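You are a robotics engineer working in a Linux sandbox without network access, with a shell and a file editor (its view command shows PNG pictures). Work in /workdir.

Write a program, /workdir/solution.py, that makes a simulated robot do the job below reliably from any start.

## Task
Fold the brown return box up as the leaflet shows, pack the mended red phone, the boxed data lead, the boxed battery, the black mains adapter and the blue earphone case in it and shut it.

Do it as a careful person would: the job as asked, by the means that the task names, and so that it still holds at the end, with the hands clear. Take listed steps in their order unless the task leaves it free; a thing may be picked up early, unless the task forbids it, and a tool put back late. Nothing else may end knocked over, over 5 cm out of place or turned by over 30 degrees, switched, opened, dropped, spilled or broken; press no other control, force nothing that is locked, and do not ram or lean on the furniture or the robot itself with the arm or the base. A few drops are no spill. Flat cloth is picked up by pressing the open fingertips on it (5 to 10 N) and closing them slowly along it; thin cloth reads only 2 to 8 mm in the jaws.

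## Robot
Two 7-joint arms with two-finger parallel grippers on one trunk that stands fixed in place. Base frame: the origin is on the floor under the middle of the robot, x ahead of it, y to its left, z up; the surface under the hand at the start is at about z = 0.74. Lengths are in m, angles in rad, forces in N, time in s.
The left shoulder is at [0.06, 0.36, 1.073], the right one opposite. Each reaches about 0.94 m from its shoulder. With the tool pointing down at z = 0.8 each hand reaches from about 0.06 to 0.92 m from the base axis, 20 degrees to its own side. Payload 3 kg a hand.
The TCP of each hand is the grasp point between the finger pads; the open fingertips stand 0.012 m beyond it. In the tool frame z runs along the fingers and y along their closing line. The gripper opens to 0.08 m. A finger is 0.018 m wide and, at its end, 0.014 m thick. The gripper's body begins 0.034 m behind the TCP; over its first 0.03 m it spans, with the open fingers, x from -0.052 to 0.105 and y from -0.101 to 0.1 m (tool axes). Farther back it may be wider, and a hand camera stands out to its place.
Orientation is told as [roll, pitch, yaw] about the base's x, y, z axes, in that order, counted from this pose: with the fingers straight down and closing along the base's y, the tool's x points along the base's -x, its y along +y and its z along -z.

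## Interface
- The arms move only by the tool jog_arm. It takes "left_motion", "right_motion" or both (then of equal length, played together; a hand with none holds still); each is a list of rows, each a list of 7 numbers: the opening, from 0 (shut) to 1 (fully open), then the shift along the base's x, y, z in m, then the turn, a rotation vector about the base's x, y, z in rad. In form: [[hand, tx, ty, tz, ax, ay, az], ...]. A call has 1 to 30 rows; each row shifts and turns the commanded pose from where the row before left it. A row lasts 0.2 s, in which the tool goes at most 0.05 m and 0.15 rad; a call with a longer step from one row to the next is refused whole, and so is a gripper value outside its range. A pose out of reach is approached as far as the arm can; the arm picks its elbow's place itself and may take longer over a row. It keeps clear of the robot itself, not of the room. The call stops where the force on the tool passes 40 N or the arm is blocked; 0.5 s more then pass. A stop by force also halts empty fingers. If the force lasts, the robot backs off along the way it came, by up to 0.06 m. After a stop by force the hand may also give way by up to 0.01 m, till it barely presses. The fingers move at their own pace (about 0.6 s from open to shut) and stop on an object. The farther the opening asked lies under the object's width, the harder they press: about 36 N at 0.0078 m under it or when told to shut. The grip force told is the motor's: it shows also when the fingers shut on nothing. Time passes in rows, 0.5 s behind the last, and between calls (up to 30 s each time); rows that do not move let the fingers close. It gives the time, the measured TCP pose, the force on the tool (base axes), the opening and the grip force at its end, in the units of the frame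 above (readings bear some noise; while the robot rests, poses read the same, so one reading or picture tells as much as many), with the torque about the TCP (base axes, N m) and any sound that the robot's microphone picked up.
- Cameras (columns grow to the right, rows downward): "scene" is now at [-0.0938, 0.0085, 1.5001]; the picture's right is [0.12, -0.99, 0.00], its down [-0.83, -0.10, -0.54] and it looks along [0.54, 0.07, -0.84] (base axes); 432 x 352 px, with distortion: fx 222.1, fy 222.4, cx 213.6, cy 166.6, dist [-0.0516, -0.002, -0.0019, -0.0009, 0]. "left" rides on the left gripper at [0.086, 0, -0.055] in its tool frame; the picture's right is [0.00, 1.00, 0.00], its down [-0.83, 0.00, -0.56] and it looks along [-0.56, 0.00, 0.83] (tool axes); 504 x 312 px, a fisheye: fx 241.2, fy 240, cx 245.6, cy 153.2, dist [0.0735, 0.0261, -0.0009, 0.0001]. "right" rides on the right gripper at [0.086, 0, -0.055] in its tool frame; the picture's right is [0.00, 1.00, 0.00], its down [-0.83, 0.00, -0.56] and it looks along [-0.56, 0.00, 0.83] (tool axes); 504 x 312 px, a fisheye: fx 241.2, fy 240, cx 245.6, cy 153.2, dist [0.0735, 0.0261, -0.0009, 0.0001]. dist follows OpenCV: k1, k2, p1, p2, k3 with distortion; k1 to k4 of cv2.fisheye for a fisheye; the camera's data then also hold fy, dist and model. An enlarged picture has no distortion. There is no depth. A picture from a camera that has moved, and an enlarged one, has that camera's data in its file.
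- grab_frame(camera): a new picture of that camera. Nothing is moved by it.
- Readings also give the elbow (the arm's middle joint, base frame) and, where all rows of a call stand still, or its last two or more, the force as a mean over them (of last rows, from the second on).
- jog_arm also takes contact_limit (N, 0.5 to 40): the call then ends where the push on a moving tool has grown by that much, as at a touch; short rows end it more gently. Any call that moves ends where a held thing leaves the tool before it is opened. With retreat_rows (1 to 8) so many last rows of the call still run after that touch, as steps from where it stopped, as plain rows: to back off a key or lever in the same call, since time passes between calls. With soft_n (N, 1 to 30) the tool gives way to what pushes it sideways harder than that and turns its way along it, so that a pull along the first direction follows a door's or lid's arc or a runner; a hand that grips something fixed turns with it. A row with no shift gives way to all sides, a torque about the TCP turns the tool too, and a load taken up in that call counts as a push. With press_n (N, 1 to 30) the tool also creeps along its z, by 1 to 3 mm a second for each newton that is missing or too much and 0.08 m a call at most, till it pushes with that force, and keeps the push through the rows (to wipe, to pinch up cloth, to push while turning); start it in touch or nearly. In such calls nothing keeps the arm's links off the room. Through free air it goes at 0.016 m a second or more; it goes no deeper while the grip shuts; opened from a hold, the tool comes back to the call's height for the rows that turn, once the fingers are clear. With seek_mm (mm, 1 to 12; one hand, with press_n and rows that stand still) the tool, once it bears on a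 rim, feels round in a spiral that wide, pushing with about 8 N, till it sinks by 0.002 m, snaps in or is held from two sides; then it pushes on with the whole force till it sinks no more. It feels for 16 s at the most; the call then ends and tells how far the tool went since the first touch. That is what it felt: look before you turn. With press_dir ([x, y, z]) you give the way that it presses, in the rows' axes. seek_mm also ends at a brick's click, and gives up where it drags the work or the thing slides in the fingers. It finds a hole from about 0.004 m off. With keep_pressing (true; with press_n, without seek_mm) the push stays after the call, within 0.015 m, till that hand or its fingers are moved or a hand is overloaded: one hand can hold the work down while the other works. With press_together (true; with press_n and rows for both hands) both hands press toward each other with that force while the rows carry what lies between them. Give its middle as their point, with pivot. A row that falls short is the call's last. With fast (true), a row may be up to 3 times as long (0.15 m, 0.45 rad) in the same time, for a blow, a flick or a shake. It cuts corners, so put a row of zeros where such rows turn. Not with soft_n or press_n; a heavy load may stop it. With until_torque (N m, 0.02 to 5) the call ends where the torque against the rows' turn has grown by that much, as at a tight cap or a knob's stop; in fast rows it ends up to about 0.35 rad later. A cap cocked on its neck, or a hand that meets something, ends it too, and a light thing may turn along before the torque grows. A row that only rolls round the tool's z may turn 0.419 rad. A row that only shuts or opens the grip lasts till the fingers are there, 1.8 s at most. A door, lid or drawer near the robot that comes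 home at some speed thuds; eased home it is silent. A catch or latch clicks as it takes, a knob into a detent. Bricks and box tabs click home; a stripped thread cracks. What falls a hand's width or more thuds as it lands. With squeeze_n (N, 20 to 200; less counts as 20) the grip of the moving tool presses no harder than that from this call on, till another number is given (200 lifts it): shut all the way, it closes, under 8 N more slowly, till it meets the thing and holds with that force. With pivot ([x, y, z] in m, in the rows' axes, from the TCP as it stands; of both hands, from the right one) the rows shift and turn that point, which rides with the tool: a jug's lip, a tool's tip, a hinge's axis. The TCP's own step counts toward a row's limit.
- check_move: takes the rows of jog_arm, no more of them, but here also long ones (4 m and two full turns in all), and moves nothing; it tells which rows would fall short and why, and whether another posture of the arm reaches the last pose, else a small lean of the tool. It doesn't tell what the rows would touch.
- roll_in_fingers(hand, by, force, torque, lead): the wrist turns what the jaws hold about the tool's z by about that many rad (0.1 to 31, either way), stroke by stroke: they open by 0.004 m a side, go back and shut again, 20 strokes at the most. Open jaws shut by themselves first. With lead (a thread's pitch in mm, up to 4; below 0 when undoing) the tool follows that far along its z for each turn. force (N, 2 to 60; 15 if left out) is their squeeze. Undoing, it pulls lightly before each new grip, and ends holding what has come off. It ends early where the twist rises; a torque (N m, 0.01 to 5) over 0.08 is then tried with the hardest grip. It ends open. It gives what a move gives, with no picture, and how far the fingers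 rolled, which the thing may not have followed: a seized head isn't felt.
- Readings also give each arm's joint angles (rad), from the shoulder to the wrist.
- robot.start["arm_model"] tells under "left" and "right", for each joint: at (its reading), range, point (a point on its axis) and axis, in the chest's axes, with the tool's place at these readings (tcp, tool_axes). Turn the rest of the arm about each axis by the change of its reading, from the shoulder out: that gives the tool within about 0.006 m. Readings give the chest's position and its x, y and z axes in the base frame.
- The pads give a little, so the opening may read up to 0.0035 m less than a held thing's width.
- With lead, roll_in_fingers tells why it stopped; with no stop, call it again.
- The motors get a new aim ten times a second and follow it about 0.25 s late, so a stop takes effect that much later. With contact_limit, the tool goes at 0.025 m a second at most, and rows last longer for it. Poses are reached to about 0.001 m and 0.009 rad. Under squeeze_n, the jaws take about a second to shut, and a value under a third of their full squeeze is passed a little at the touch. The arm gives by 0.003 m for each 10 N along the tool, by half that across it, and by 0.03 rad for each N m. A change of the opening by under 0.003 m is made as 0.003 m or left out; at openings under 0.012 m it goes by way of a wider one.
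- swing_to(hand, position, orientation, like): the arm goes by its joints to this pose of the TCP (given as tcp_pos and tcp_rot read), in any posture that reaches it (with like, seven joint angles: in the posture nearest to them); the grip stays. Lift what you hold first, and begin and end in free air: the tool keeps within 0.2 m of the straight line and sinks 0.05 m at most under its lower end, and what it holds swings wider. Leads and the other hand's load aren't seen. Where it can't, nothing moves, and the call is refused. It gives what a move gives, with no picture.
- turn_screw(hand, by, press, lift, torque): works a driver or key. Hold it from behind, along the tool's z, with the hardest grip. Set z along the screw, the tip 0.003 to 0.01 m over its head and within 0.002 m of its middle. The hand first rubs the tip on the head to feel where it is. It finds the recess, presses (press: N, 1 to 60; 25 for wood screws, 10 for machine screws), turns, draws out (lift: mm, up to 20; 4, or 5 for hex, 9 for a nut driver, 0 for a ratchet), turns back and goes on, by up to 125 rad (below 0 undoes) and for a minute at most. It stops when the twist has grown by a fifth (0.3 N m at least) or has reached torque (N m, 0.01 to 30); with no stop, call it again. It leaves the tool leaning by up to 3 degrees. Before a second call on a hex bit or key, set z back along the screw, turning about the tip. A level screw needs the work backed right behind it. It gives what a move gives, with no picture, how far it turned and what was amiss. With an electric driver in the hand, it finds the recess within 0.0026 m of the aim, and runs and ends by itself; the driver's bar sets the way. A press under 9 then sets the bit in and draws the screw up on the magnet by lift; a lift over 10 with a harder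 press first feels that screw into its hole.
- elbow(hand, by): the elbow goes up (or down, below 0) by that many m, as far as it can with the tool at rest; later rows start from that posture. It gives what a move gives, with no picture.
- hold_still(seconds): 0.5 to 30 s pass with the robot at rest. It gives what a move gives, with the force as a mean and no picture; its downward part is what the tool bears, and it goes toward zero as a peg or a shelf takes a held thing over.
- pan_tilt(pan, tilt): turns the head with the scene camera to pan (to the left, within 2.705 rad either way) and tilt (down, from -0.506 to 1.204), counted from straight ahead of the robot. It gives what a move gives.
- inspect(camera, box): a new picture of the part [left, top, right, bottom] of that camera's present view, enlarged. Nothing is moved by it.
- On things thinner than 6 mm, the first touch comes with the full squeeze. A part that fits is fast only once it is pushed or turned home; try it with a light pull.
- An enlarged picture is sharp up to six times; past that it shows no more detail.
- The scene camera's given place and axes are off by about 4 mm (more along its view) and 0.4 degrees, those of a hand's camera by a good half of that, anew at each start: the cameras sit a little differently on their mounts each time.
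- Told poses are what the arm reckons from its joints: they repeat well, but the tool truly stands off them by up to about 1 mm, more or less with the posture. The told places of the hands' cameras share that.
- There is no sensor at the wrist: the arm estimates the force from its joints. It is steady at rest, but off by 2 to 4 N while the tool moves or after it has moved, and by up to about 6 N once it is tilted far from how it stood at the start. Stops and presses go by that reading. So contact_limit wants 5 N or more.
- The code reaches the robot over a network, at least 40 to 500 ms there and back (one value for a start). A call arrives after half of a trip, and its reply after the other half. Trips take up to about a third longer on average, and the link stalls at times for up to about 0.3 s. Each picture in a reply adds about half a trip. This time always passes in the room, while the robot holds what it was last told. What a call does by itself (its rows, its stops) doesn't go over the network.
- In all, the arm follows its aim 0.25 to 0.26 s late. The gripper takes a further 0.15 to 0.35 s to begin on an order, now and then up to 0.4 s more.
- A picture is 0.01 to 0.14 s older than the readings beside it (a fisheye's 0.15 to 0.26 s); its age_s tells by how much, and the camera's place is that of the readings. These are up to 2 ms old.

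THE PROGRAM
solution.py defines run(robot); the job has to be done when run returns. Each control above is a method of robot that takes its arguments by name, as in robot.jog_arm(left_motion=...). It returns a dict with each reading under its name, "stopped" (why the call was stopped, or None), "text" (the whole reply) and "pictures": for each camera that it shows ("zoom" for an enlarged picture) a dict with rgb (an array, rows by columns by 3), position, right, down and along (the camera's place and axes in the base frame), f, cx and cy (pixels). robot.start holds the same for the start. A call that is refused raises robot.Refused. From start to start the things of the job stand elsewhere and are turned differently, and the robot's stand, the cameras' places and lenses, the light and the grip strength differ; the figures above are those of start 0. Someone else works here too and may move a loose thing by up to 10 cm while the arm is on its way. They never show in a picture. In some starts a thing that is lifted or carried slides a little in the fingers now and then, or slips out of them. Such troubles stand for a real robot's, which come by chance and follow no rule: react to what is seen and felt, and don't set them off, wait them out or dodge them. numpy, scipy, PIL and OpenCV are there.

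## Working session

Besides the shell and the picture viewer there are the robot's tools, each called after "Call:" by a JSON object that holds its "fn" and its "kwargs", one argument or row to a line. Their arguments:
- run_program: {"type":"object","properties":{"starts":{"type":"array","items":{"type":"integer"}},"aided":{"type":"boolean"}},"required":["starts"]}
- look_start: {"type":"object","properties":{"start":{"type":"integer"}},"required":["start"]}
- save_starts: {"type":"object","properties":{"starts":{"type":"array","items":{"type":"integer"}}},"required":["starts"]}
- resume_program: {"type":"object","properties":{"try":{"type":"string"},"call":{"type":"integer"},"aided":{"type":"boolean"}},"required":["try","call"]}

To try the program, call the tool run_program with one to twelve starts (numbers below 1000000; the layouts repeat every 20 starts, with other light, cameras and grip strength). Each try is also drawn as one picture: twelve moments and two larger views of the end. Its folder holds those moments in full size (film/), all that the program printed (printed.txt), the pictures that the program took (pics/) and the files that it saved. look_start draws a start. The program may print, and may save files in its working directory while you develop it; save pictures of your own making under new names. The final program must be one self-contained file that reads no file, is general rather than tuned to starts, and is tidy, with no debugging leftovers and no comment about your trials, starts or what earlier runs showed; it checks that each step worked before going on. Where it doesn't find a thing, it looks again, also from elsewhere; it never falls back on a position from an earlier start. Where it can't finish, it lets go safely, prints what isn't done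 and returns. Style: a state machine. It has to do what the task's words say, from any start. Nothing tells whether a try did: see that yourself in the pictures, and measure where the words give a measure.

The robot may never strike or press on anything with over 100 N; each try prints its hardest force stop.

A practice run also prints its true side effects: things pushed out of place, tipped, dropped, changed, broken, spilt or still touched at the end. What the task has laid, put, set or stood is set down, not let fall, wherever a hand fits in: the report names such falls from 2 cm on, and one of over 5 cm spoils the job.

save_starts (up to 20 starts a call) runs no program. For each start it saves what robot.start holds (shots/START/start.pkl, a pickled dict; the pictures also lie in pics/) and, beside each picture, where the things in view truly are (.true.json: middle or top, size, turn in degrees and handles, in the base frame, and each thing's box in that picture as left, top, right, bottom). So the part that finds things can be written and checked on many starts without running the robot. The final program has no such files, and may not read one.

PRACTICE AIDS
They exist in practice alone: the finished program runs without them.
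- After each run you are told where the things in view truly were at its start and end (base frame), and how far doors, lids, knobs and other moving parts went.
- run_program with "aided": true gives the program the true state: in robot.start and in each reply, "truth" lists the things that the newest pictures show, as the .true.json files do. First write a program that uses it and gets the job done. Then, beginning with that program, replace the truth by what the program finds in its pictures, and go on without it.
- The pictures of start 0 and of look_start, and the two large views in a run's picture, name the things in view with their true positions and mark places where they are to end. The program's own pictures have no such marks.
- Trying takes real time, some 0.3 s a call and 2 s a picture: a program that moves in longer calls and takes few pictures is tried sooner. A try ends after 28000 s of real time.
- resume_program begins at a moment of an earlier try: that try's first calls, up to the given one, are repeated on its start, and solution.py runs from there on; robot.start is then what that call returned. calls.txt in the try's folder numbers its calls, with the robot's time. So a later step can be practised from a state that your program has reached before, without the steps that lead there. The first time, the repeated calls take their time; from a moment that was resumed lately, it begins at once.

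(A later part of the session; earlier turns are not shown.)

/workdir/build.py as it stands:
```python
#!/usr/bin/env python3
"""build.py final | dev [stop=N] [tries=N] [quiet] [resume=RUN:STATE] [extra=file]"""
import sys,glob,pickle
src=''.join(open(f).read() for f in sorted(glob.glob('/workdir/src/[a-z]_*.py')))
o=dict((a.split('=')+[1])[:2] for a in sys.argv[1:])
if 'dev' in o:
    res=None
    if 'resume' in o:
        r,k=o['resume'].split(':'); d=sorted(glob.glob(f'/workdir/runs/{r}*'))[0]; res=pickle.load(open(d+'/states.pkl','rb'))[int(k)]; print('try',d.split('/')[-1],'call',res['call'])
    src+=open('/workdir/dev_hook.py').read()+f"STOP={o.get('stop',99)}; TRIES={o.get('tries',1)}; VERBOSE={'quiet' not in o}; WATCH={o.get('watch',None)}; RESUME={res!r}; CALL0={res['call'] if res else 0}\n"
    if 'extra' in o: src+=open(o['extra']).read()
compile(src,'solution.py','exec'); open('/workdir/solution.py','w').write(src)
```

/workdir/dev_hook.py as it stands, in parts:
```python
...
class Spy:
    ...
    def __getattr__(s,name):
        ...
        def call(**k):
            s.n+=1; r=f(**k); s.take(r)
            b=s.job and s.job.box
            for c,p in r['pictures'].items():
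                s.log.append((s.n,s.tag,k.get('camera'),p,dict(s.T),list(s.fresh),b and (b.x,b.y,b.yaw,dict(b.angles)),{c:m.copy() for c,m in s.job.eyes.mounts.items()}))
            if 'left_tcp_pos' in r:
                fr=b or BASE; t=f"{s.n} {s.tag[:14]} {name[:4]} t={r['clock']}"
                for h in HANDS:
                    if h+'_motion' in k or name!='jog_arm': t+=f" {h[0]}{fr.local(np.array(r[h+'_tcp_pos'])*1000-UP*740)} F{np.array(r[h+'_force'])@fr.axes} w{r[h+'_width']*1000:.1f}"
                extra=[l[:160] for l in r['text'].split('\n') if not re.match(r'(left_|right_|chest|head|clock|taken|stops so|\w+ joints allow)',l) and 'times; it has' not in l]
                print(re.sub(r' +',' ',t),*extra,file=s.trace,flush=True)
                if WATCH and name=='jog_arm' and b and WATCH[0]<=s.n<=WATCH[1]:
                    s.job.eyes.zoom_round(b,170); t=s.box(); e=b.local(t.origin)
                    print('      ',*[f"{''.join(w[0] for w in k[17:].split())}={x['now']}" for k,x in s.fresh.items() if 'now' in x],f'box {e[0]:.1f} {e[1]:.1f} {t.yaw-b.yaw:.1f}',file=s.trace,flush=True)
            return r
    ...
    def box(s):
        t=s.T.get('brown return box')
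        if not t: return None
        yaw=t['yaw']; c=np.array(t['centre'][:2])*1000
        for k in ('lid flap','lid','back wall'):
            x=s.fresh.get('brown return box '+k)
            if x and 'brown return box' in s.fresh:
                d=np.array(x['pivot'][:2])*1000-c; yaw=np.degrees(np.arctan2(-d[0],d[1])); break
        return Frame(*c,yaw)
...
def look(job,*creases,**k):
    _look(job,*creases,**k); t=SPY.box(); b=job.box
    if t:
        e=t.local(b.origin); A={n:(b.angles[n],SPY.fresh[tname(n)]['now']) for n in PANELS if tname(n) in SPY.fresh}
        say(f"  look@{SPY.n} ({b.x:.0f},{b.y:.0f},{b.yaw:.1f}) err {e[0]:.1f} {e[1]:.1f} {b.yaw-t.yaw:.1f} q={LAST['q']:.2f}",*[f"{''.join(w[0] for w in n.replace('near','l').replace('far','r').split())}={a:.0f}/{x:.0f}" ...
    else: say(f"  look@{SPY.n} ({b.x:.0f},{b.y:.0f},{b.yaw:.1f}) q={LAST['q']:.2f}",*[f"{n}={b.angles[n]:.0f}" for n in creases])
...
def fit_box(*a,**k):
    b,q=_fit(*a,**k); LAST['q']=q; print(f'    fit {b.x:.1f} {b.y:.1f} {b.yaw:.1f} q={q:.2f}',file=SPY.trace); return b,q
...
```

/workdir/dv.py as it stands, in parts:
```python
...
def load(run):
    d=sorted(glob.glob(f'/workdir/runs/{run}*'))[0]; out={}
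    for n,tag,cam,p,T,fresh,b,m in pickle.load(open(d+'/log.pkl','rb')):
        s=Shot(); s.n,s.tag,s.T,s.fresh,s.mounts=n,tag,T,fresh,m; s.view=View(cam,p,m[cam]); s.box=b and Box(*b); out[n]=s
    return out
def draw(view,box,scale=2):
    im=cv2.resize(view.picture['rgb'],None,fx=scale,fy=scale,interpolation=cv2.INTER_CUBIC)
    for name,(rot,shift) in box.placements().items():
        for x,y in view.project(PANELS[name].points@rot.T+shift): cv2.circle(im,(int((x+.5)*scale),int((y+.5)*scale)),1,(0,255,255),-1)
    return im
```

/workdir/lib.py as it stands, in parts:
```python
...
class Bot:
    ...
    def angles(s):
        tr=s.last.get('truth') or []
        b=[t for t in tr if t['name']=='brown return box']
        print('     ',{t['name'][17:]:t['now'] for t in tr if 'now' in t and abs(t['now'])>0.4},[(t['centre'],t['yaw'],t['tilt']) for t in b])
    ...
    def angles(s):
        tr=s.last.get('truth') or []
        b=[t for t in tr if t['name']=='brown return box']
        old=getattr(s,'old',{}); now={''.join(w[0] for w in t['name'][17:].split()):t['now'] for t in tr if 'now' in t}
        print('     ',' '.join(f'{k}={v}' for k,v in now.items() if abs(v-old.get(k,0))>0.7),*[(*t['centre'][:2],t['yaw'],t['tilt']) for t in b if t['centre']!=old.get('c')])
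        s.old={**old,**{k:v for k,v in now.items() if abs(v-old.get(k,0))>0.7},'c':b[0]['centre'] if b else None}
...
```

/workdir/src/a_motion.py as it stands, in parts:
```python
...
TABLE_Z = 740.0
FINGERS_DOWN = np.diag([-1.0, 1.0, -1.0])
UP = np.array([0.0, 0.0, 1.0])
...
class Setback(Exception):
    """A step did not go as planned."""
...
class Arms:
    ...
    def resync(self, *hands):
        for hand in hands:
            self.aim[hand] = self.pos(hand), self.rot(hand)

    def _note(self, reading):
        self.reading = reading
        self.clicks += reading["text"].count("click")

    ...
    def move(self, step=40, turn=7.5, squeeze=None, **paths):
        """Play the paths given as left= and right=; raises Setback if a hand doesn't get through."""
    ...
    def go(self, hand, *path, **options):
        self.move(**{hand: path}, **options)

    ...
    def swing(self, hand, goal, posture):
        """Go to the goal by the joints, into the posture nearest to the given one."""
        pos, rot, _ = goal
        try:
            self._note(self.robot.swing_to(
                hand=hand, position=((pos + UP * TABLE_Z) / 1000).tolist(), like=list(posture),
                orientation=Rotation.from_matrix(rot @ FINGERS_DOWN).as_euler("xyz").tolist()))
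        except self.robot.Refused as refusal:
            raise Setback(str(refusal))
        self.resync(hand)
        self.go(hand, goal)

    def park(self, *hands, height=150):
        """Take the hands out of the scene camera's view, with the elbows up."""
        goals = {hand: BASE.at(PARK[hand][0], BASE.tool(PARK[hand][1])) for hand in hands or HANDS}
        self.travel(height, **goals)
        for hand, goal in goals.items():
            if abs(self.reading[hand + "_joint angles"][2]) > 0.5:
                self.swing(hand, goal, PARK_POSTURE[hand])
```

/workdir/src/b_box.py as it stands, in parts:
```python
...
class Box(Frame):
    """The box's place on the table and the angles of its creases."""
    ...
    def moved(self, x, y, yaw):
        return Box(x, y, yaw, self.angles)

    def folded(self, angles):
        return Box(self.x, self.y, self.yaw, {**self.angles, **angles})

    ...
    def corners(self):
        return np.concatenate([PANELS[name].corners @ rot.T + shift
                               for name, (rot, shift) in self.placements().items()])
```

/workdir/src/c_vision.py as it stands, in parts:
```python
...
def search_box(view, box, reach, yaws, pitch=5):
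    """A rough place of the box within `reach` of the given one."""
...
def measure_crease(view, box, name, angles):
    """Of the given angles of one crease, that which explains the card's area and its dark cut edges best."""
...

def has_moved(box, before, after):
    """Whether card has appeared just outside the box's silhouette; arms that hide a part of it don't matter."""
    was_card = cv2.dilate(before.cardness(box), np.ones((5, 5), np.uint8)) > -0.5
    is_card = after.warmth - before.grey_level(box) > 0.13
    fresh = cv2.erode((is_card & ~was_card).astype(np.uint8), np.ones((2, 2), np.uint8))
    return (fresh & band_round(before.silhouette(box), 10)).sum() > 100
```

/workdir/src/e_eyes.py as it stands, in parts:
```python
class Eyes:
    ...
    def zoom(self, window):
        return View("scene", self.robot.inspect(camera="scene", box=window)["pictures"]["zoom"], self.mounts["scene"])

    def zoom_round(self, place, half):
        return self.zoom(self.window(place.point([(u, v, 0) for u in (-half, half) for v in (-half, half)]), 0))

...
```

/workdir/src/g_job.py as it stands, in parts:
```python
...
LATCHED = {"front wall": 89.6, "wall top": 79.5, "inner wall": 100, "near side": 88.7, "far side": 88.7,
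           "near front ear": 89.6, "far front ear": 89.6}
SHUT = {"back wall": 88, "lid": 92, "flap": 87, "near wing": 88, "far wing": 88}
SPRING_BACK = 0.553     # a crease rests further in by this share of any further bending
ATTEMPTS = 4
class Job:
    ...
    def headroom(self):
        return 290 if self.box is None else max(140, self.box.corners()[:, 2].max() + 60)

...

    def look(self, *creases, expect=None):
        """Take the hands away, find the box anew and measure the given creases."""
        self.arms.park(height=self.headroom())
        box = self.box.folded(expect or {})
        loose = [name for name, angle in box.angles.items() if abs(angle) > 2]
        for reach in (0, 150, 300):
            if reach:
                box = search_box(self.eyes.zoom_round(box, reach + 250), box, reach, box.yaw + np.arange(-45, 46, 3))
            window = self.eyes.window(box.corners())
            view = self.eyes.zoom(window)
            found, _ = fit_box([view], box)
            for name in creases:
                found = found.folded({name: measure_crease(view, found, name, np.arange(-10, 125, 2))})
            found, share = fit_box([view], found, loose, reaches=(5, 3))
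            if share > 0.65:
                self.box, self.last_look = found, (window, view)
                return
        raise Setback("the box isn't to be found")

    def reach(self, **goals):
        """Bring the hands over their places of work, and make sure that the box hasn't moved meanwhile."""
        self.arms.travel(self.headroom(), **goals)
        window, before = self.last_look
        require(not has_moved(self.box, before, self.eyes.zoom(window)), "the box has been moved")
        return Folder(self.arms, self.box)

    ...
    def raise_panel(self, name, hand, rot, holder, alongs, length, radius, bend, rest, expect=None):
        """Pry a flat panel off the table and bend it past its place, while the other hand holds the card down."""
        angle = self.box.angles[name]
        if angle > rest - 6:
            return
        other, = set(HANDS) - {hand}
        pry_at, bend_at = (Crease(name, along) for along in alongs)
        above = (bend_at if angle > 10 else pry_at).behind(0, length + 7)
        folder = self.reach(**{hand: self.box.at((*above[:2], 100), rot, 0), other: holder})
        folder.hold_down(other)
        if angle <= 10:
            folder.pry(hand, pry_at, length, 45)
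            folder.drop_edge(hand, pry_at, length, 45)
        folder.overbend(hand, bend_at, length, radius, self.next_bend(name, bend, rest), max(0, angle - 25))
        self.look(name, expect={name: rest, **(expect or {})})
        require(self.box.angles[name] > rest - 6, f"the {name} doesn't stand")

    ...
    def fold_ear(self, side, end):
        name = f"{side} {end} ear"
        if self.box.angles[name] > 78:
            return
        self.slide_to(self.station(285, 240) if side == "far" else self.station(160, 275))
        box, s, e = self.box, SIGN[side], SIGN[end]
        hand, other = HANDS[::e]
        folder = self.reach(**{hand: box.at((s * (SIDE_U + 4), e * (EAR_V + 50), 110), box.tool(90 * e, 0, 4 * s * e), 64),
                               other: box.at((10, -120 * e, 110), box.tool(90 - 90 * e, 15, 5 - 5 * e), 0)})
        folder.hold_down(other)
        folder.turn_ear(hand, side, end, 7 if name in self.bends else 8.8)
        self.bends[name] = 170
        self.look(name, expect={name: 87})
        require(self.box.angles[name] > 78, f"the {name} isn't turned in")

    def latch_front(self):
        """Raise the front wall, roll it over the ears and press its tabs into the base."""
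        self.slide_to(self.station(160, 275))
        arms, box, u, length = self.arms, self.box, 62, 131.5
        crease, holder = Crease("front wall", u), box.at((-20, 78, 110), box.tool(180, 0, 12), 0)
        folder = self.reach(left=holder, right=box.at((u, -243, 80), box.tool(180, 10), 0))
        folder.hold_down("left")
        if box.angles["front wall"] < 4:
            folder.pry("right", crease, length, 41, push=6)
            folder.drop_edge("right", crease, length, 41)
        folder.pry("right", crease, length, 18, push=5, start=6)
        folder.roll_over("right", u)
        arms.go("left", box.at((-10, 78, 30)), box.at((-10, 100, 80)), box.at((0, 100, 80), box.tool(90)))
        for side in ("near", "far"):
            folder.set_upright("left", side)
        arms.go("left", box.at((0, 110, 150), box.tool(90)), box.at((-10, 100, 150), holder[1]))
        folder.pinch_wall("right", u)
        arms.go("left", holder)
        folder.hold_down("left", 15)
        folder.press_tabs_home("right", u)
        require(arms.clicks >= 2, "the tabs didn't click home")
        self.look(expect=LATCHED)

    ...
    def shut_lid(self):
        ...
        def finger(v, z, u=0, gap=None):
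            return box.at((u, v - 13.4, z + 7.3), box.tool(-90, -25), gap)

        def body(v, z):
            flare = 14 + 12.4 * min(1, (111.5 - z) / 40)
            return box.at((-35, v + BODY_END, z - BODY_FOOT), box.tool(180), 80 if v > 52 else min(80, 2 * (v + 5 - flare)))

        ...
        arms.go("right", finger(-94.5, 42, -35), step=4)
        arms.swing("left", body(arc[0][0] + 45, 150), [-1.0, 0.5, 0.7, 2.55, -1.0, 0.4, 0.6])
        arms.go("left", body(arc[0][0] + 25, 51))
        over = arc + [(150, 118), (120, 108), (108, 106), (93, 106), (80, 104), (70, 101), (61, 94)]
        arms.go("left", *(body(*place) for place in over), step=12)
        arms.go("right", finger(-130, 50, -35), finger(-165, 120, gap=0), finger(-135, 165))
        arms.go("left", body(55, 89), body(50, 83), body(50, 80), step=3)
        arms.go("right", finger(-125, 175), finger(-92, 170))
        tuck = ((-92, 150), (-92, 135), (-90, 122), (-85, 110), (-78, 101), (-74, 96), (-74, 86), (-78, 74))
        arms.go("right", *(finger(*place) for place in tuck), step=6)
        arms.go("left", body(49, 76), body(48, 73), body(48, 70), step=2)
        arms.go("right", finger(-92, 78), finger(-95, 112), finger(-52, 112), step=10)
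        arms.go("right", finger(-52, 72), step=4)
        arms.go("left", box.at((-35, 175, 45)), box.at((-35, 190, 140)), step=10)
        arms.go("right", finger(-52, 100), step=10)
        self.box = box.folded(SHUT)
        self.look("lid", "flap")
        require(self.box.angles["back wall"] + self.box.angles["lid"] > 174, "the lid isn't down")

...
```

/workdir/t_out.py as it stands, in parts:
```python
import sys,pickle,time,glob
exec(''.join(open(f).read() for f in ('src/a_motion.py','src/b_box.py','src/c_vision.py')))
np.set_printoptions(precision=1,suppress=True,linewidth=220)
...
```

View /workdir/runs/065_start0/film.png

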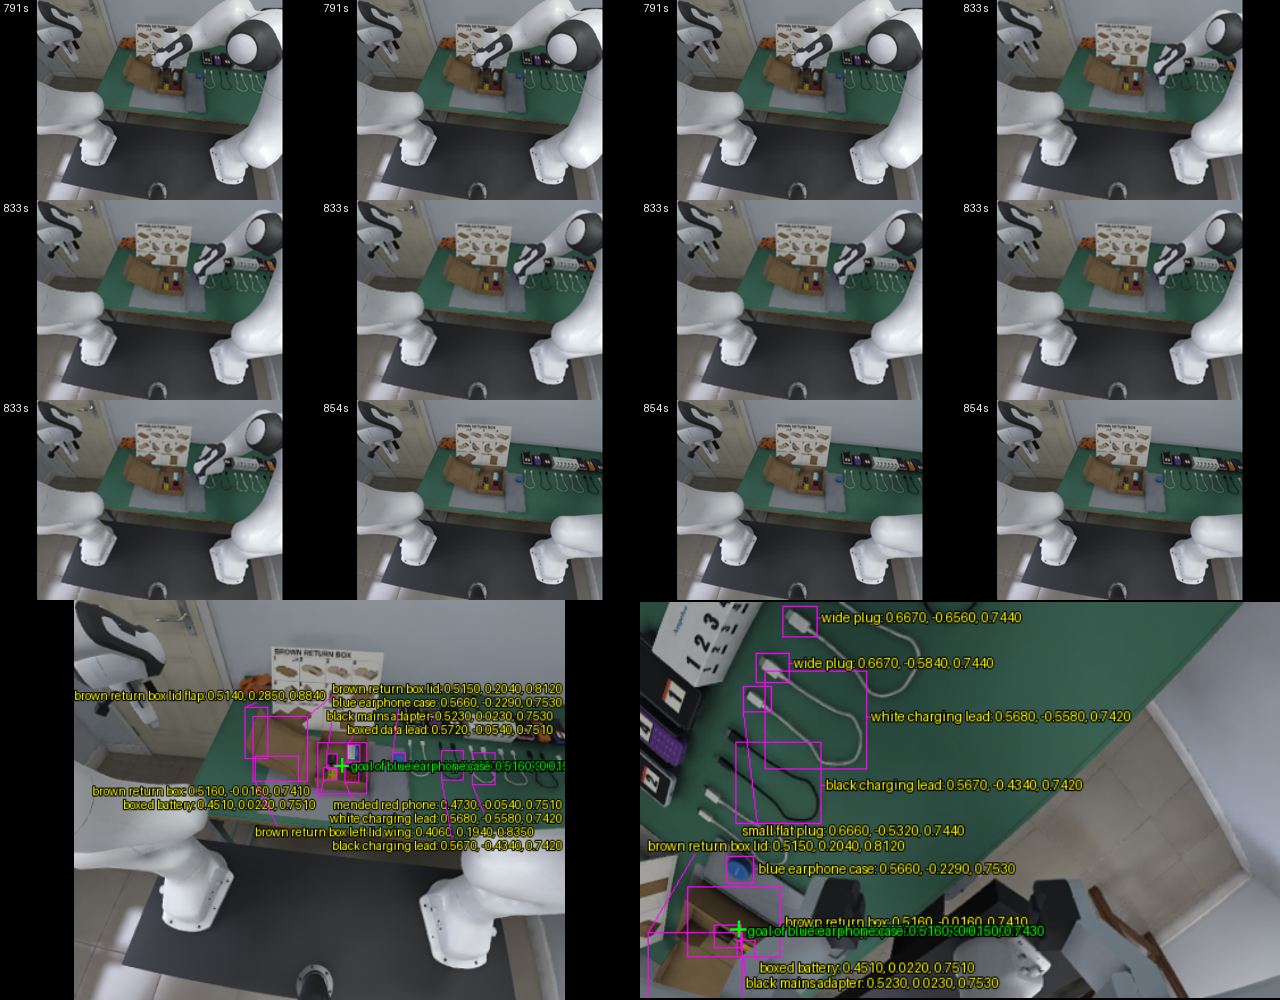

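```bash
cd /workdir; grep -l -i "held thing\|left the" runs/*/printed.txt runs/*/trace.txt 2>/dev/null; grep -h -i -B6 -A6 "held thing" runs/*/printed.txt | cut -c1-200 | head -60; ls runs/065_start0 runs/065_start0/film; tail -30 runs/065_start0/calls.txt
```

```text
runs/019_start0/printed.txt
runs/034_start0/printed.txt
runs/043_start0/printed.txt
runs/065_start0/printed.txt
      bw=4.9 rfe=44.1 fw=-19.0 wt=9.0 iw=5.1 (0.411, 0.192, -1.0, 5)
  TEXT ['stopped in row 2 (right hand): the force on the tool passed its limit at 45 N (the readings are from after the stop); the commanded pose is now the me']
      bw=1.0 rfe=47.5 fw=-3.8 wt=1.6 rs=92.5 iw=1.4 (0.398, 0.201, -4.0, 1)
along t=109.7  r [110.2 -63.3 41.4] e[0.6 0.3 0.4] F[-1. -1.1 -1.5] w0.064
      rfe=143.9 rs=75.0 (0.399, 0.204, -3.0, 1)
      rfe=155.5 rs=67.4 fw=-2.5 (0.4, 0.204, -3.0, 1)
  TEXT ['stopped in row 1 (right hand): the held thing left the tool; the commanded pose is now the measured one']
pinch t=114.1  r [108.6 -62.7 44.1] e[ 0.1 -0.1 0.4] F[-1.2 0.2 -0.7] w0.0085
      rfe=172.0 rs=81.8 rbe=-8.1 fw=-1.4 (0.41, 0.201, -1.0, 0)
      rfe=95.1 rs=75.8
0 t=124.6  r [-111.6 -137. 35.5] e[-0.1 0.5 0.5] F[-1.9 -0.8 -0.7] w0.0
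      bw=0.2 lfe=11.7 ls=90.5 (0.424, 0.206, 1.0, 0)
30 t=126.4  r [ -86.6 -130.1 35.5] e[0.4 0.8 0.5] F[-1.7 -1.4 -0.4] w0.0
--
  TEXT ['stopped in row 3 (right hand): the held thing left the tool; the commanded pose is now the measured one']
0 22 t=333.1  r [ 63.3 -84.6 35. ] e[ 1.3 -1.1 0.8] F[-1.3 -1.2 2.7] w0.0205
      rfe=89.7 iw=76.2 fw=89.4 wt=88.0 lbe=84.9 rbe=85.7 rs=89.1 ls=89.1 (0.513, 0.169, 1.0, 0)
hold t=337.4  l [-10.4 78.9 15.6] e[0.4 1. 5.6] F[-3.2 -1.4 12.4] w0.0
roll3 t=338.4  l [-10.5 78.8 15.4] e[0.3 0.9 5.4] F[-3.5 -0.7 12.2] w0.0 r [ 63.2 -87.1 34.8] e[ 1.2 -2.2 0.1] F[ 0.1 -4.2 1. ] w0.016
      iw=92.3 wt=77.4 (0.513, 0.169, 1.0, 0)
roll6 t=340.1  l [-10.5 78.9 15.4] e[0.3 1. 5.4] F[-2.9 -0.6 12.7] w0.0 r [ 63.3 -89.1 34.8] e[ 1.3 -2.3 -0.2] F[ 1. -3.7 0. ] w0.012
--
frame [ 0.515 -0.006  0.74 ] 0.0
grip t=548.7  r [-185.9 -186.2 21.5] e[ 0.1 -0.2 0.3] F[-1.4 -0.8 -0.1] w0.0425
down t=556.4  r [-42.6 -32.4 32.6] e[-0.6 -0.4 1.1] F[-1.4 -1. -2. ] w0.0425
grip t=568.6  r [-111.8 -169.6 23.2] e[-0.8 -1.6 1.5] F[-2.3 -1. -0.6] w0.0405
down t=575.3  r [ 55. -32.8 32.6] e[-1. -0.8 1.1] F[-1.4 -1.2 -1.3] w0.0405
grip t=587.2  r [ -38.4 -206.9 22.6] e[-1.4 -0.9 1.4] F[-2.5 -0.6 -0.8] w0.0455
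  TEXT ['stopped in row 10 (right hand): the held thing left the tool; the commanded pose is now the measured one']
down t=598.9  r [ 6.2 40.9 30.9] e[ 0.2 0.9 -0.6] F[-2.2 -0.6 -1. ] w0.0
grip t=609.2  r [ 34.5 -160.8 24.5] e[ 0.5 1.2 -0.7] F[-1. 0.3 -0.9] w0.0355
down t=616.0  r [-62.9 38.8 30.4] e[ 1.1 0.8 -1.1] F[-1. -0.6 -2. ] w0.0355
grip t=628.6  r [ 85.5 -223.6 22.9] e[ 1.5 0.4 -0.3] F[-1.3 -1.3 -1.3] w0.047
down t=635.4  r [71.5 33.7 31.2] e[ 1.5 0.7 -0.3] F[-1.8 -1. 0. ] w0.047
      iw=99.8 lf=40.2 (0.515, -0.006, 0.0, 0)
--
    self.travel(height, **goals)
    ~~~~~~~~~~~^^^^^^^^^^^^^^^^^
  File "solution.py", line 194, in travel
    self.move(step=45, **{hand: self._route(hand, goal, height) for hand, goal in goals.items()})
    ~~~~~~~~~^^^^^^^^^^^^^^^^^^^^^^^^^^^^^^^^^^^^^^^^^^^^^^^^^^^^^^^^^^^^^^^^^^^^^^^^^^^^^^^^^^^^
  File "solution.py", line 163, in move
    raise Slip(why) if "held thing" in why else Setback(why)
<run_path>.Setback: a hand fell short of its aim
runs/065_start0:
calls.txt
film
film.png
pics
printed.txt
solution.py
trace.txt

runs/065_start0/film:
00_791s.png
01_791s.png
02_791s.png
03_833s.png
04_833s.png
05_833s.png
06_833s.png
07_833s.png
08_833s.png
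09_854s.png
10_854s.png
11_854s.png
533 819.5 s jog_arm
534 820.7 s jog_arm
535 822.0 s hold_still
536 822.9 s jog_arm
537 823.7 s jog_arm
538 824.6 s jog_arm
539 826.0 s jog_arm
540 827.2 s hold_still
541 828.5 s jog_arm
542 829.8 s jog_arm
543 831.0 s hold_still
544 831.9 s jog_arm
545 832.7 s jog_arm
546 834.4 s jog_arm
547 835.7 s hold_still
548 836.7 s jog_arm
549 838.3 s jog_arm
550 839.1 s jog_arm
551 840.0 s jog_arm
552 840.8 s jog_arm
553 841.7 s jog_arm
554 842.5 s jog_arm
555 843.4 s jog_arm
556 844.2 s jog_arm
557 845.5 s jog_arm
558 846.7 s hold_still
559 848.4 s jog_arm
560 849.6 s hold_still
561 849.8 s grab_frame
562 853.7 s jog_arm
```

```bash
cd /workdir; sed -n '/^def run/,$p' runs/043_start0/solution.py | head -50; grep -n "def path" -A22 lib.py | head -60
```

```text
def run(robot):
    b=Bot(robot); b.look(-60,90); M=b.M; b.op['right']=0
    b.frame((0.515,-0.006),0)
    b.go('right',op=0.5); b.up('right',140)
    b.path('left',[(M(0,440,290),b.ori(180),1)])
    for name,w,h,u,v in (('mended red phone',43,16,-42,-32),('boxed data lead',42,17,56,-32),('boxed battery',46,16,6,40),('black mains adapter',36,20,-64,38),('blue earphone case',48,18,70,33)):
        t=b.T[name]; c=b.B(t['centre'])*1000; d=11; R=b.ori(-90); z=c[2]+h/2-d+12.2
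        b.path('right',[(M(c[0],c[1],120),R,(w+16)/80),(M(c[0],c[1],z+20),)]); b.go('right',M(c[0],c[1],z),step=0.006)
        f0=b.force('right'); b.go('right',op=0,squeeze_n=20); b.wait(0.6); b.show('grip','right')
        b.path('right',[(M(c[0],c[1],z+10),)],step=0.005)
        b.path('right',[(M(c[0],c[1],100),),(M(u,v,100),b.ori(180)),(M(u,v,45),)],step=0.03); b.go('right',M(u,v,31.5),step=0.005); b.show('down','right')
        b.go('right',op=(b.r['right_width']*1000+8)/80); b.wait(0.5); b.go('right',M(u,v,110),step=0.02)
    b.go('right',M(0,-200,200),b.ori(-90)); b.look(0,50)
    for k,t in b.T.items():
        if 'now' not in t and 'centre' in t: print(k,(b.B(t['centre'])*1000).round(),t.get('yaw'),t.get('tilt'))
66:    def path(s,h,w,**kw): return s.move(**{h:w},**kw)
67-    def jog(s,h,rows,**kw): return s.send({h:[[s.op[h],*map(float,x)] for x in rows]},**kw)
68-    def snap(s,c='scene'): return s.take(s.robot.grab_frame(camera=c))['pictures'][c]
69-    def zoom(s,box,c='scene'): return s.take(s.robot.inspect(camera=c,box=[int(b) for b in box]))['pictures']['zoom']
70-    def wait(s,t=0.5): return s.take(s.robot.hold_still(seconds=t))
71-    def frame(s,c=None,yaw=None):
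72-        if c is None:
73-            b=s.T['brown return box']; yaw=b['yaw']; c=b['centre']
74-        s.c=A(*c[:2],0.74); s.yaw=yaw; s.Q=rz(yaw)
75-    def W(s,u,v,z): return s.c+s.Q@A(u,v,z)
76-    def B(s,p): return s.Q.T@(np.array(p)-s.c)
77-    def show(s,tag,h=None):
78-        t=''
79-        for k in ([h] if h else HANDS): t+=f" {k[0]} {np.round(s.B(s.pos(k))*1000,1)} e{np.round(s.Q.T@(s.pos(k)-s.cmd[k][0])*1000,1)} F{np.round(s.Q.T@s.force(k),1)} w{s.r[k+'_width']}"
80-        print(f"{tag} t={s.r['clock']}",re.sub(r' +',' ',t))
81-    def angles(s):
82-        tr=s.last.get('truth') or []
83-        b=[t for t in tr if t['name']=='brown return box']
84-        print('     ',{t['name'][17:]:t['now'] for t in tr if 'now' in t and abs(t['now'])>0.4},[(t['centre'],t['yaw'],t['tilt']) for t in b])
85-    def view(s,X,half=60):
86-        if s.cam is None: s.cam=s.robot.start['pictures'].get('scene') or s.snap()
87-        p=s.cam
88-        X=np.array(X)-p['position']; u=p['f']*(X@p['right'])/(X@p['along'])+p['cx']; v=p['f']*(X@p['down'])/(X@p['along'])+p['cy']
```

```bash
cd /workdir; python3 - <<'E'
p='dev_hook.py'; s=open(p).read()
s=s.replace("WATCH[0]<=s.n<=WATCH[1]","s.tag.startswith(WATCH)")
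open(p,'w').write(s)
p='build.py'; s=open(p).read()
s=s.replace("WATCH={o.get('watch',None)};","WATCH={o.get('watch',None)!r};")
open(p,'w').write(s)
E
./build.py dev resume=064:16 watch=shut tries=2
```

```text
try 064_start0 call 514
```

Call:
{"fn": "resume_program", "kwargs": {
  "try": "064_start0",
  "call": 514,
  "aided": true
}}

```text
start 0: the program ran to its end; ended at 921 s after 105 calls; force stops 0; side effects: none; picture: runs/066_start0/film.png
truly, at the start (base frame, m): brown return box middle [0.434, 0.16, 0.741], turned 3.0 degrees; mended red phone middle [0.329, -0.192, 0.752], turned -90.0 degrees; brown return box inside top [0.434, 0.162, 0.743], turned 3.0 degrees; boxed data lead middle [0.404, -0.174, 0.752], turned -90.0 degrees; boxed battery middle [0.478, -0.212, 0.752], turned -90.0 degrees; black mains adapter middle [0.549, -0.168, 0.754], turned -90.0 degrees; blue earphone case middle [0.599, -0.23, 0.753], turned -90.0 degrees; box leaflet middle [0.789, 0.08, 0.873], turned -89.0 degrees; grey goods tray middle [0.461, -0.192, 0.744], turned -90.0 degrees; white charging lead middle [0.567, -0.31, 0.742]; brown return box right side middle [0.576, 0.167, 0.741], turned to 0.0 degrees (shut 90.0, open 0.0); black charging lead middle [0.567, -0.434, 0.742]; brown return box right front ear middle [0.581, 0.049, 0.741], turned to -0.0 degrees (shut 90.0, open 0.0); small flat plug middle [0.666, -0.284, 0.744], turned -90.0 degrees; wide plug middle [0.667, -0.336, 0.744], turned -90.0 degrees; brown return box right back ear middle [0.57, 0.284, 0.741], turned to 0.0 degrees (shut 90.0, open 0.0)
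truly, at the end (base frame, m): brown return box middle [0.516, -0.016, 0.741], turned 0.0 degrees; mended red phone middle [0.473, -0.054, 0.751], turned 0.0 degrees; brown return box inside top [0.516, -0.014, 0.743], turned 0.0 degrees; boxed data lead middle [0.572, -0.054, 0.751], turned 180.0 degrees; boxed battery middle [0.452, 0.019, 0.751], turned -1.0 degrees; black mains adapter middle [0.523, 0.019, 0.753], turned 179.0 degrees; blue earphone case middle [0.593, 0.02, 0.752], turned 180.0 degrees; black charging lead middle [0.567, -0.434, 0.742]; white charging lead middle [0.568, -0.558, 0.742]; white charging lead middle [0.567, -0.31, 0.742]; wide plug middle [0.667, -0.46, 0.744], turned -90.0 degrees; round pin plug middle [0.67, -0.408, 0.744], turned -90.0 degrees; small flat plug middle [0.666, -0.532, 0.744], turned -90.0 degrees; wide plug middle [0.667, -0.336, 0.744], turned -90.0 degrees; grey goods tray middle [0.462, -0.192, 0.744], turned -90.0 degrees; wide plug middle [0.667, -0.584, 0.744], turned -90.0 degrees
truly, parts that move: brown return box right side turns from 90 (shut) to 0 (open) degrees: 0 at the start, 0 to 88.8 on the way, 88.8 at the end; brown return box right front ear turns from 90 (shut) to 0 (open) degrees: -0 at the start, -0 to -0 on the way, -0 at the end; brown return box right back ear turns from 90 (shut) to 0 (open) degrees: 0 at the start, 0 to 90.1 on the way, 90.1 at the end; brown return box back wall turns from 90 (shut) to 0 (open) degrees: 23.4 at the start, 23.4 to 90.4 on the way, 89.7 at the end; brown return box wall top turns from 90 (shut) to 0 (open) degrees: 80.2 at the start, 80.2 to 80.2 on the way, 80.2 at the end; brown return box left back ear turns from 90 (shut) to 0 (open) degrees: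 88.9 at the start, 88.9 to 90.1 on the way, 89.3 at the end; brown return box inner wall turns from 90 (shut) to 0 (open) degrees: 99.1 at the start, 99.1 to 99.1 on the way, 99.1 at the end; brown return box left side turns from 90 (shut) to 0 (open) degrees: 88.8 at the start, 88.8 to 88.8 on the way, 88.8 at the end
  look@518 (515,-18,0.4) err -0.6 -1.5 0.2 q=0.89
16 pack the earphone case @518
17 shut the lid @565
  look@571 (515,-17,0.4) err -0.5 -1.5 0.2 q=0.87
!! 17 shut the lid @608: it found no way there; nothing moved
!! 17 shut the lid @618: the box isn't to be found
   q [-0.518, -0.328, 0.01, 2.592, 0.007, 0.88, -1.302] [0.063, -0.387, -0.264, 2.632, -0.126, 0.888, -0.885]
   {'wt': 80.2}
end state 17/18 calls 619 clock 918.9 real 152
```

```bash
cd /workdir; grep -A90 "^17 shut" runs/066_start0/trace.txt | cut -c1-150; ls runs/066_start0/pics | grep png | tail -28 | tr '\n' ' '
```

```text
17 shut the lid @565
566 shut the lid jog_ t=860.0 l[-91.5 578. 269.7] F[ 0.4 -0.6 0.9] w80.0 r[ -68.8 -423. 270.1] F[-2. -0.1 0.2] w56.3
       lf=39.8 box 0.6 1.5 -0.2
568 shut the lid swin t=861.9 l[-91.6 578.3 269.8] F[ 0.5 -0.6 0.5] w80.0 r[ -68.3 -422.3 270.5] F[-2.4 -0.8 0.1] w56.3
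569 shut the lid jog_ t=862.8 r[ -67.9 -422.1 269.1] F[-1.7 -0.2 -0.6] w56.3
       lf=39.8 box 0.6 1.5 -0.2
    fit 515.4 -17.1 0.3 q=0.86
    fit 515.5 -17.5 0.4 q=0.87
  look@571 (515,-17,0.4) err -0.5 -1.5 0.2 q=0.87
572 shut the lid jog_ t=866.7 l[-34.6 438.9 254.6] F[-0.5 0.5 1.1] w80.0 r[ -34.8 -125.4 130.2] F[-3.3 -1.9 -1.4] w80.0
       wt=80.2 fw=89.6 iw=99.1 ls=88.8 lf=39.8 rs=88.8 lbe=88.9 box 0.5 1.5 -0.2
575 shut the lid jog_ t=868.4 r[ -35.1 -115.1 49.4] F[-3.3 -1.7 -2.2] w80.0
       fw=89.6 wt=80.2 iw=99.1 ls=88.8 lf=39.8 rs=88.8 lbe=88.9 box 0.5 1.5 -0.2
577 shut the lid jog_ t=869.7 r[ -35. -108.1 49.3] F[-2.6 -1.4 -0.7] w80.0
       fw=89.6 wt=80.2 iw=99.1 ls=88.8 lf=39.8 rs=88.8 lbe=88.9 box 0.5 1.5 -0.2
579 shut the lid swin t=872.2 l[-34.8 439. 114.9] F[ 0.3 -0.8 1.5] w80.0 r[ -34.9 -108.1 49.3] F[-3.1 -2. -1. ] w80.0
580 shut the lid jog_ t=873.0 l[-34.9 439.3 114.9] F[-0.2 -1.3 1.4] w80.0
       fw=89.6 wt=80.2 iw=99.1 ls=88.8 lf=39.8 rs=88.8 lbe=88.9 box 0.5 1.5 -0.2
582 shut the lid jog_ t=874.5 l[-34.7 417.9 15.5] F[ 0.1 -0.5 1.2] w80.0
       fw=89.6 wt=80.2 iw=99.1 ls=88.8 lf=39.8 rs=88.8 lbe=88.9 box 0.5 1.5 -0.2
584 shut the lid jog_ t=881.4 l[-35. 171.3 65.5] F[2.1 3.3 0.3] w80.0
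       fw=89.6 wt=80.2 iw=99.1 bw=90.4 lbe=90.0 ls=88.8 l=24.9 rbe=90.0 box 0.5 0.5 0.2
586 shut the lid jog_ t=882.5 l[-34.8 161.8 59.2] F[-0.1 1.6 4.6] w80.0
       wt=80.2 fw=89.6 iw=99.1 bw=90.4 lbe=90.1 ls=88.8 rbe=90.1 l=37.4 box 0.5 0.5 0.2
588 shut the lid jog_ t=884.6 r[ 0.1 -148.7 172.2] F[-2.2 -1.9 -1.5] w50.0
       bw=90.4 lbe=90.1 lf=39.8 wt=80.2 rbe=90.0 l=37.8 fw=89.6 iw=99.1 llw=85.7 box 0.5 0.5 -180.4
590 shut the lid jog_ t=886.9 l[-34.7 150.2 46.1] F[-0.5 2.8 5.6] w64.0
       bw=90.4 lf=39.8 lbe=90.1 wt=80.2 rbe=90.1 l=61.2 fw=89.6 iw=99.1 ls=88.8 box 0.5 0.5 -180.4
592 shut the lid jog_ t=888.4 r[ -0.6 -105.4 176.8] F[-2.1 -2.4 -2.4] w0.0
       lf=39.8 bw=90.4 lbe=90.0 wt=80.2 rbe=90.0 l=61.8 iw=99.1 fw=89.6 ls=88.8 box 0.5 0.5 -180.4
594 shut the lid jog_ t=893.7 r[ -0.2 -91.2 81. ] F[-2.5 -3.2 -0.8] w0.0
       wt=80.2 lf=92.5 iw=99.1 fw=89.6 bw=86.6 lbe=89.4 l=69.2 rbe=89.4 box 0.5 0.5 -180.4
596 shut the lid jog_ t=896.0 l[-34.2 147.6 40.9] F[-2.9 3.9 17.9] w54.0
       wt=80.2 lf=92.6 iw=99.1 fw=89.6 bw=87.4 lbe=89.4 l=68.7 rbe=89.4 box 0.5 0.5 -180.4
598 shut the lid jog_ t=899.1 r[ -0.2 -66.9 117.1] F[-0.5 -6.8 -7.7] w0.0
       lf=113.5 wt=80.2 bw=90.4 lbe=90.1 iw=99.1 fw=89.6 l=50.7 llw=86.9 rbe=90.1 box 0.5 0.5 -180.4
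600 shut the lid jog_ t=902.0 r[ 0.4 -67.6 80.2] F[ -3.1 -10. -0.6] w0.0
       lf=129.9 wt=80.2 iw=99.1 fw=89.6 bw=86.5 lbe=89.3 l=76.3 llw=87.7 rlw=87.7 box 0.5 0.5 -179.6
602 shut the lid jog_ t=905.5 l[-35.3 189.8 139.1] F[ 0.4 1.1 -0.8] w54.0
       wt=80.2 lf=119.4 iw=99.1 fw=89.6 l=70.3 llw=87.5 rlw=87.5 ls=88.8 rs=88.8 box 0.5 3.5 -179.5
604 shut the lid jog_ t=907.0 r[ -0.2 -64.8 106.7] F[-3. -1.4 -2.6] w0.0
       lf=125.3 wt=80.2 iw=99.1 fw=89.6 l=56.8 llw=87.1 rlw=87.1 bw=89.7 ls=88.8 box 0.5 1.5 -180.4
606 shut the lid jog_ t=910.8 l[-91.6 578.4 270. ] F[-0.6 0.1 0.1] w54.0 r[ -69.2 -422.1 269.5] F[-2. -1.1 -1. ] w0.0
       wt=80.2 box 0.5 1.5 -0.4
!! 17 shut the lid @608: it found no way there; nothing moved
609 shut the lid jog_ t=912.6 l[-91.6 578.1 269.8] F[ 0.1 0.4 -0.2] w54.0 r[ -68.2 -421.6 270.5] F[-2. -1.1 -1.7] w0.0
       wt=80.2 box 0.5 1.5 -0.4
611 shut the lid swin t=918.0 l[-91.6 578.3 270.4] F[-0.3 -0.6 1.7] w54.0 r[ -68. -421.4 270.4] F[-1.7 -0.7 -0.9] w0.0
612 shut the lid jog_ t=918.9 l[-91.4 578. 270. ] F[-1. -1. 2.3] w54.0
       wt=80.2 box 0.5 1.5 -0.4
    fit 515.4 -16.4 0.0 q=0.54
    fit 515.5 -17.0 0.1 q=0.56
    fit 515.5 -16.5 0.0 q=0.54
    fit 515.6 -19.7 0.2 q=0.59
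    fit 515.5 -16.4 0.0 q=0.54
    fit 515.6 -18.0 0.1 q=0.53
!! 17 shut the lid @618: the box isn't to be found
633_zoom.png 634_zoom.png 636_zoom.png 637_zoom.png 639_zoom.png 641_zoom.png 644_zoom.png 646_zoom.png 648_zoom.png 650_zoom.png 652_zoom.png 654_zoom.png 656_zoom.png 659_zoom.png 661_zoom.png 663_zoom.png 665_zoom.png 667_zoom.png 669_zoom.png 671_zoom.png 674_zoom.png 677_zoom.png 678_zoom.png 679_zoom.png 680_zoom.png 681_zoom.png 682_zoom.png 683_zoom.png 
```

```bash
cd /workdir; python3 - <<'E'
p='src/g_job.py'; s=open(p).read()
old=s[s.index("        tuck = ((-92, 150)"):s.index('        arms.go("right", finger(-92, 78)')]
new='''        tuck = ((-92, 150), (-92, 135), (-90, 122), (-85, 112), (-78, 104), (-72, 98))
        arms.go("right", *(finger(*place) for place in tuck), step=6)
        arms.move(left=[body(49, 76), body(48, 73), body(48, 70)],
                  right=[finger(-72, 89), finger(-74, 82), finger(-77, 76)], step=2)
'''
s=s.replace(old,new)
old=s[s.index("    def look(self"):s.index("    def reach(self")]
new='''    def look(self, *creases, expect=({},)):
        """Take the hands away, find the box anew in one of the expected shapes and measure the given creases."""
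        self.arms.park(height=self.headroom())
        shapes = [self.box.folded(angles) for angles in expect]
        for reach in (0, 150, 300):
            if reach:
                box = search_box(self.eyes.zoom_round(self.box, reach + 250), shapes[0], reach, self.box.yaw + np.arange(-45, 46, 3))
                shapes = [shape.moved(box.x, box.y, box.yaw) for shape in shapes]
            window = self.eyes.window(np.concatenate([shape.corners() for shape in shapes]))
            view = self.eyes.zoom(window)
            box, share = max((measure_box(view, shape, creases) for shape in shapes), key=lambda fit: fit[1])
            if share > 0.65:
                self.box, self.last_look = box, (window, view)
                return
        raise Setback("the box isn't to be found")

'''
s=s.replace(old,new)
s=s.replace("expect={name: rest, **(expect or {})}","expect=[{name: rest, **(expect or {})}]")
s=s.replace("expect={name: 87}","expect=[{name: 87}]").replace("expect=LATCHED","expect=[LATCHED]")
s=s.replace('''        self.box = box.folded(SHUT)
        self.look("lid", "flap")
''','''        self.look("lid", "back wall", expect=[SHUT, AJAR])
''')
s=s.replace('SPRING_BACK =','AJAR = {"back wall": 44, "lid": 42, "flap": 60}\nSPRING_BACK =',1)
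open(p,'w').write(s)
p='src/c_vision.py'; s=open(p).read()
s=s.replace('''def has_moved(''','''def measure_box(view, box, creases):
    """As fit_box, but the given creases may be at any angle."""
    loose = [name for name, angle in box.angles.items() if abs(angle) > 2]
    box, _ = fit_box([view], box)
    for name in creases:
        box = box.folded({name: measure_crease(view, box, name, np.arange(-10, 125, 2))})
    return fit_box([view], box, loose, reaches=(5, 3))


def has_moved(''')
open(p,'w').write(s)
p='src/a_motion.py'; s=open(p).read()
old=s[s.index("        pos, rot, _ = goal\n        try:"):s.index("    def park(")]
new='''        pos, rot, _ = goal
        for _ in range(3):
            with suppress(self.robot.Refused):
                self._note(self.robot.swing_to(
                    hand=hand, position=((pos + UP * TABLE_Z) / 1000).tolist(), like=list(posture),
                    orientation=Rotation.from_matrix(rot @ FINGERS_DOWN).as_euler("xyz").tolist()))
                self.resync(hand)
                return self.go(hand, goal)
        raise Setback(f"the {hand} arm finds no way into its posture")

'''
s=s.replace(old,new)
open(p,'w').write(s)
p='dev_hook.py'; s=open(p).read()
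s=s.replace("if x and 'brown return box' in s.fresh:","if x and 'brown return box' in s.fresh and x['pivot'][2]<0.745:")
open(p,'w').write(s)
E
./build.py dev resume=066:17 watch=shut tries=2
```

```text
try 066_start0 call 565
```

Call:
{"fn": "resume_program", "kwargs": {
  "try": "066_start0",
  "call": 565,
  "aided": true
}}

```text
start 0: the program ran to its end; ended at 921 s after 49 calls; force stops 0; side effects: none; picture: runs/067_start0/film.png
truly, at the start (base frame, m): brown return box middle [0.434, 0.16, 0.741], turned 3.0 degrees; mended red phone middle [0.329, -0.192, 0.752], turned -90.0 degrees; brown return box inside top [0.434, 0.162, 0.743], turned 3.0 degrees; boxed data lead middle [0.404, -0.174, 0.752], turned -90.0 degrees; boxed battery middle [0.478, -0.212, 0.752], turned -90.0 degrees; black mains adapter middle [0.549, -0.168, 0.754], turned -90.0 degrees; blue earphone case middle [0.599, -0.23, 0.753], turned -90.0 degrees; box leaflet middle [0.789, 0.08, 0.873], turned -89.0 degrees; grey goods tray middle [0.461, -0.192, 0.744], turned -90.0 degrees; white charging lead middle [0.567, -0.31, 0.742]; brown return box right side middle [0.576, 0.167, 0.741], turned to 0.0 degrees (shut 90.0, open 0.0); black charging lead middle [0.567, -0.434, 0.742]; brown return box right front ear middle [0.581, 0.049, 0.741], turned to -0.0 degrees (shut 90.0, open 0.0); small flat plug middle [0.666, -0.284, 0.744], turned -90.0 degrees; wide plug middle [0.667, -0.336, 0.744], turned -90.0 degrees; brown return box right back ear middle [0.57, 0.284, 0.741], turned to 0.0 degrees (shut 90.0, open 0.0)
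truly, at the end (base frame, m): brown return box middle [0.516, -0.017, 0.741], turned 0.0 degrees; boxed data lead middle [0.572, -0.054, 0.751], turned 180.0 degrees; blue earphone case middle [0.592, 0.024, 0.752], turned -179.0 degrees; black charging lead middle [0.567, -0.434, 0.742]; white charging lead middle [0.568, -0.558, 0.742]; white charging lead middle [0.567, -0.31, 0.742]; wide plug middle [0.667, -0.46, 0.744], turned -90.0 degrees; round pin plug middle [0.67, -0.408, 0.744], turned -90.0 degrees; small flat plug middle [0.666, -0.532, 0.744], turned -90.0 degrees; wide plug middle [0.667, -0.336, 0.744], turned -90.0 degrees; grey goods tray middle [0.462, -0.192, 0.744], turned -90.0 degrees; wide plug middle [0.667, -0.584, 0.744], turned -90.0 degrees; small flat plug middle [0.666, -0.284, 0.744], turned -90.0 degrees; brown return box wall top middle [0.517, -0.105, 0.803], turned to 80.2 degrees (shut 90.0, open 0.0); wide plug middle [0.667, -0.656, 0.744], turned -90.0 degrees; brown return box front wall middle [0.517, -0.109, 0.772], turned to 89.6 degrees (shut 90.0, open 0.0)
truly, parts that move: brown return box right side turns from 90 (shut) to 0 (open) degrees: 0 at the start, 0 to 89.3 on the way, 89.3 at the end; brown return box right front ear turns from 90 (shut) to 0 (open) degrees: -0 at the start, -0 to -0 on the way, -0 at the end; brown return box right back ear turns from 90 (shut) to 0 (open) degrees: 0 at the start, 0 to 90.1 on the way, 89.7 at the end; brown return box lid flap turns from 90 (shut) to 0 (open) degrees: 39.8 at the start, 39.8 to 97.7 on the way, 87.9 at the end; brown return box wall top turns from 90 (shut) to 0 (open) degrees: 80.2 at the start, 80.2 to 80.2 on the way, 80.2 at the end; brown return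 box front wall turns from 90 (shut) to 0 (open) degrees: 89.6 at the start, 89.6 to 89.6 on the way, 89.6 at the end; brown return box inner wall turns from 90 (shut) to 0 (open) degrees: 99.1 at the start, 99.1 to 99.1 on the way, 99.1 at the end; brown return box back wall turns from 90 (shut) to 0 (open) degrees: 23.4 at the start, 23.4 to 90.4 on the way, 87.9 at the end
  look@571 (515,-17,0.3) err -0.6 -1.5 0.3 q=0.88
17 shut the lid @571
  look@574 (515,-17,0.3) err -0.6 -1.4 0.3 q=0.88
  look@614 (515,-15,0.4) err -0.6 2.4 0.4 q=0.78 wt=87/80
end state 18/18 calls 614 clock 920.6 real 79
```

```bash
cd /workdir; grep -A90 "^17 shut" runs/067_start0/trace.txt | cut -c1-150 | tail -24; ./py <<'E'
S=load('067'); n=max(S); s=S[n]
import pickle
st=pickle.load(open('runs/067_start0/states.pkl','rb'))[18]['job']['box']; b=Box(*st[1:]); print(b.angles)
im=np.hstack([cv2.resize(s.view.picture['rgb'],None,fx=2,fy=2,interpolation=cv2.INTER_CUBIC),draw(s.view,b)])
cv2.imwrite('v/a.png',im[...,::-1])
E
```

```text
595 shut the lid jog_ t=891.8 r[ -0. -105.3 177.3] F[-2.4 -2.2 -1.1] w0.0
       lf=39.8 bw=90.4 lbe=90.1 wt=80.2 rbe=90.0 l=60.5 iw=99.1 fw=89.6 ls=88.8 box 0.6 0.4 -0.3
597 shut the lid jog_ t=895.8 r[ -0.3 -86.4 105.6] F[-2.4 -4.8 -0.6] w0.0
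       lf=97.7 wt=80.2 bw=85.8 iw=99.1 fw=89.6 lbe=89.3 l=70.7 rbe=89.3 llw=87.5 box 0.6 0.4 0.3
599 shut the lid jog_ t=899.3 l[-35.4 148.2 36.4] F[ 0.3 -0.8 5.4] w53.7 r[ -0.7 -90.9 83.4] F[-2.8 -4.3 0.1] w0.0
       lf=95.9 wt=80.2 iw=99.1 fw=89.6 bw=87.0 lbe=89.4 l=80.9 rbe=89.4 box 0.6 0.4 0.3
601 shut the lid jog_ t=902.4 r[ -0.1 -65.1 119.2] F[-2.4 -2.1 -1.5] w0.0
       lf=93.8 wt=80.2 bw=87.1 lbe=89.4 l=81.0 iw=99.1 fw=89.6 rbe=89.4 llw=87.8 box 0.6 0.4 0.3
603 shut the lid jog_ t=905.3 r[ -0.2 -65.4 79.6] F[-2.7 -2.3 -0.1] w0.0
       wt=80.2 lf=88.1 iw=99.1 fw=89.6 bw=87.9 l=91.8 lbe=89.7 rbe=89.7 llw=88.2 box 0.6 0.4 0.3
605 shut the lid jog_ t=908.8 l[-34.7 191.1 139.2] F[-0. -0.7 0.6] w53.7
       wt=80.2 lf=87.9 iw=99.1 fw=89.6 l=92.0 llw=88.3 rlw=88.3 ls=89.3 rs=89.3 box 0.6 0.4 -0.3
607 shut the lid jog_ t=910.3 r[ -0.7 -65.5 106.8] F[-2.9 -1.5 -1.9] w0.0
       wt=80.2 lf=87.9 iw=99.1 fw=89.6 l=92.0 llw=88.3 rlw=88.3 ls=89.3 bw=87.9 box 0.6 0.4 0.3
609 shut the lid jog_ t=914.1 l[-91.8 579.1 269.9] F[ 0.1 -0.6 0.8] w53.7 r[ -68.6 -421.8 270.1] F[-2.1 -0.8 -1.1] w0.0
       wt=80.2 box 0.6 0.4 -0.3
611 shut the lid swin t=919.7 l[-92.1 578.4 269.8] F[-0.9 -0.9 0.9] w53.7 r[ -68.4 -421.5 270.2] F[-1.7 -1.5 -1.3] w0.0
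612 shut the lid jog_ t=920.6 l[-91.8 577.2 270.1] F[-1.1 0.5 0.7] w53.7
       wt=80.2 box 0.6 0.4 -0.3
    fit 515.2 -16.5 0.3 q=0.84
    fit 515.4 -14.6 0.4 q=0.91
    fit 515.1 -17.7 1.0 q=0.51
    fit 515.0 -16.6 0.3 q=0.78
  look@614 (515,-15,0.4) err -0.6 2.4 0.4 q=0.78 wt=87/80
{'base': 0.0, 'front wall': 84.51988007324465, 'wall top': 87.36289108719487, 'inner wall': 100.53680472122213, 'back wall': 89.15140827018843, 'lid': 95.05358242680542, 'flap': 87.0, 'near side': 91.0688451680932, 'near wing': 86.62809577575082, 'near front ear': 89.6, 'near back ear': 84.15389080089487, 'far side': 87.21861092301162, 'far wing': 88.0, 'far front ear': 89.6, 'far back ear': 83.77275631124517}
```

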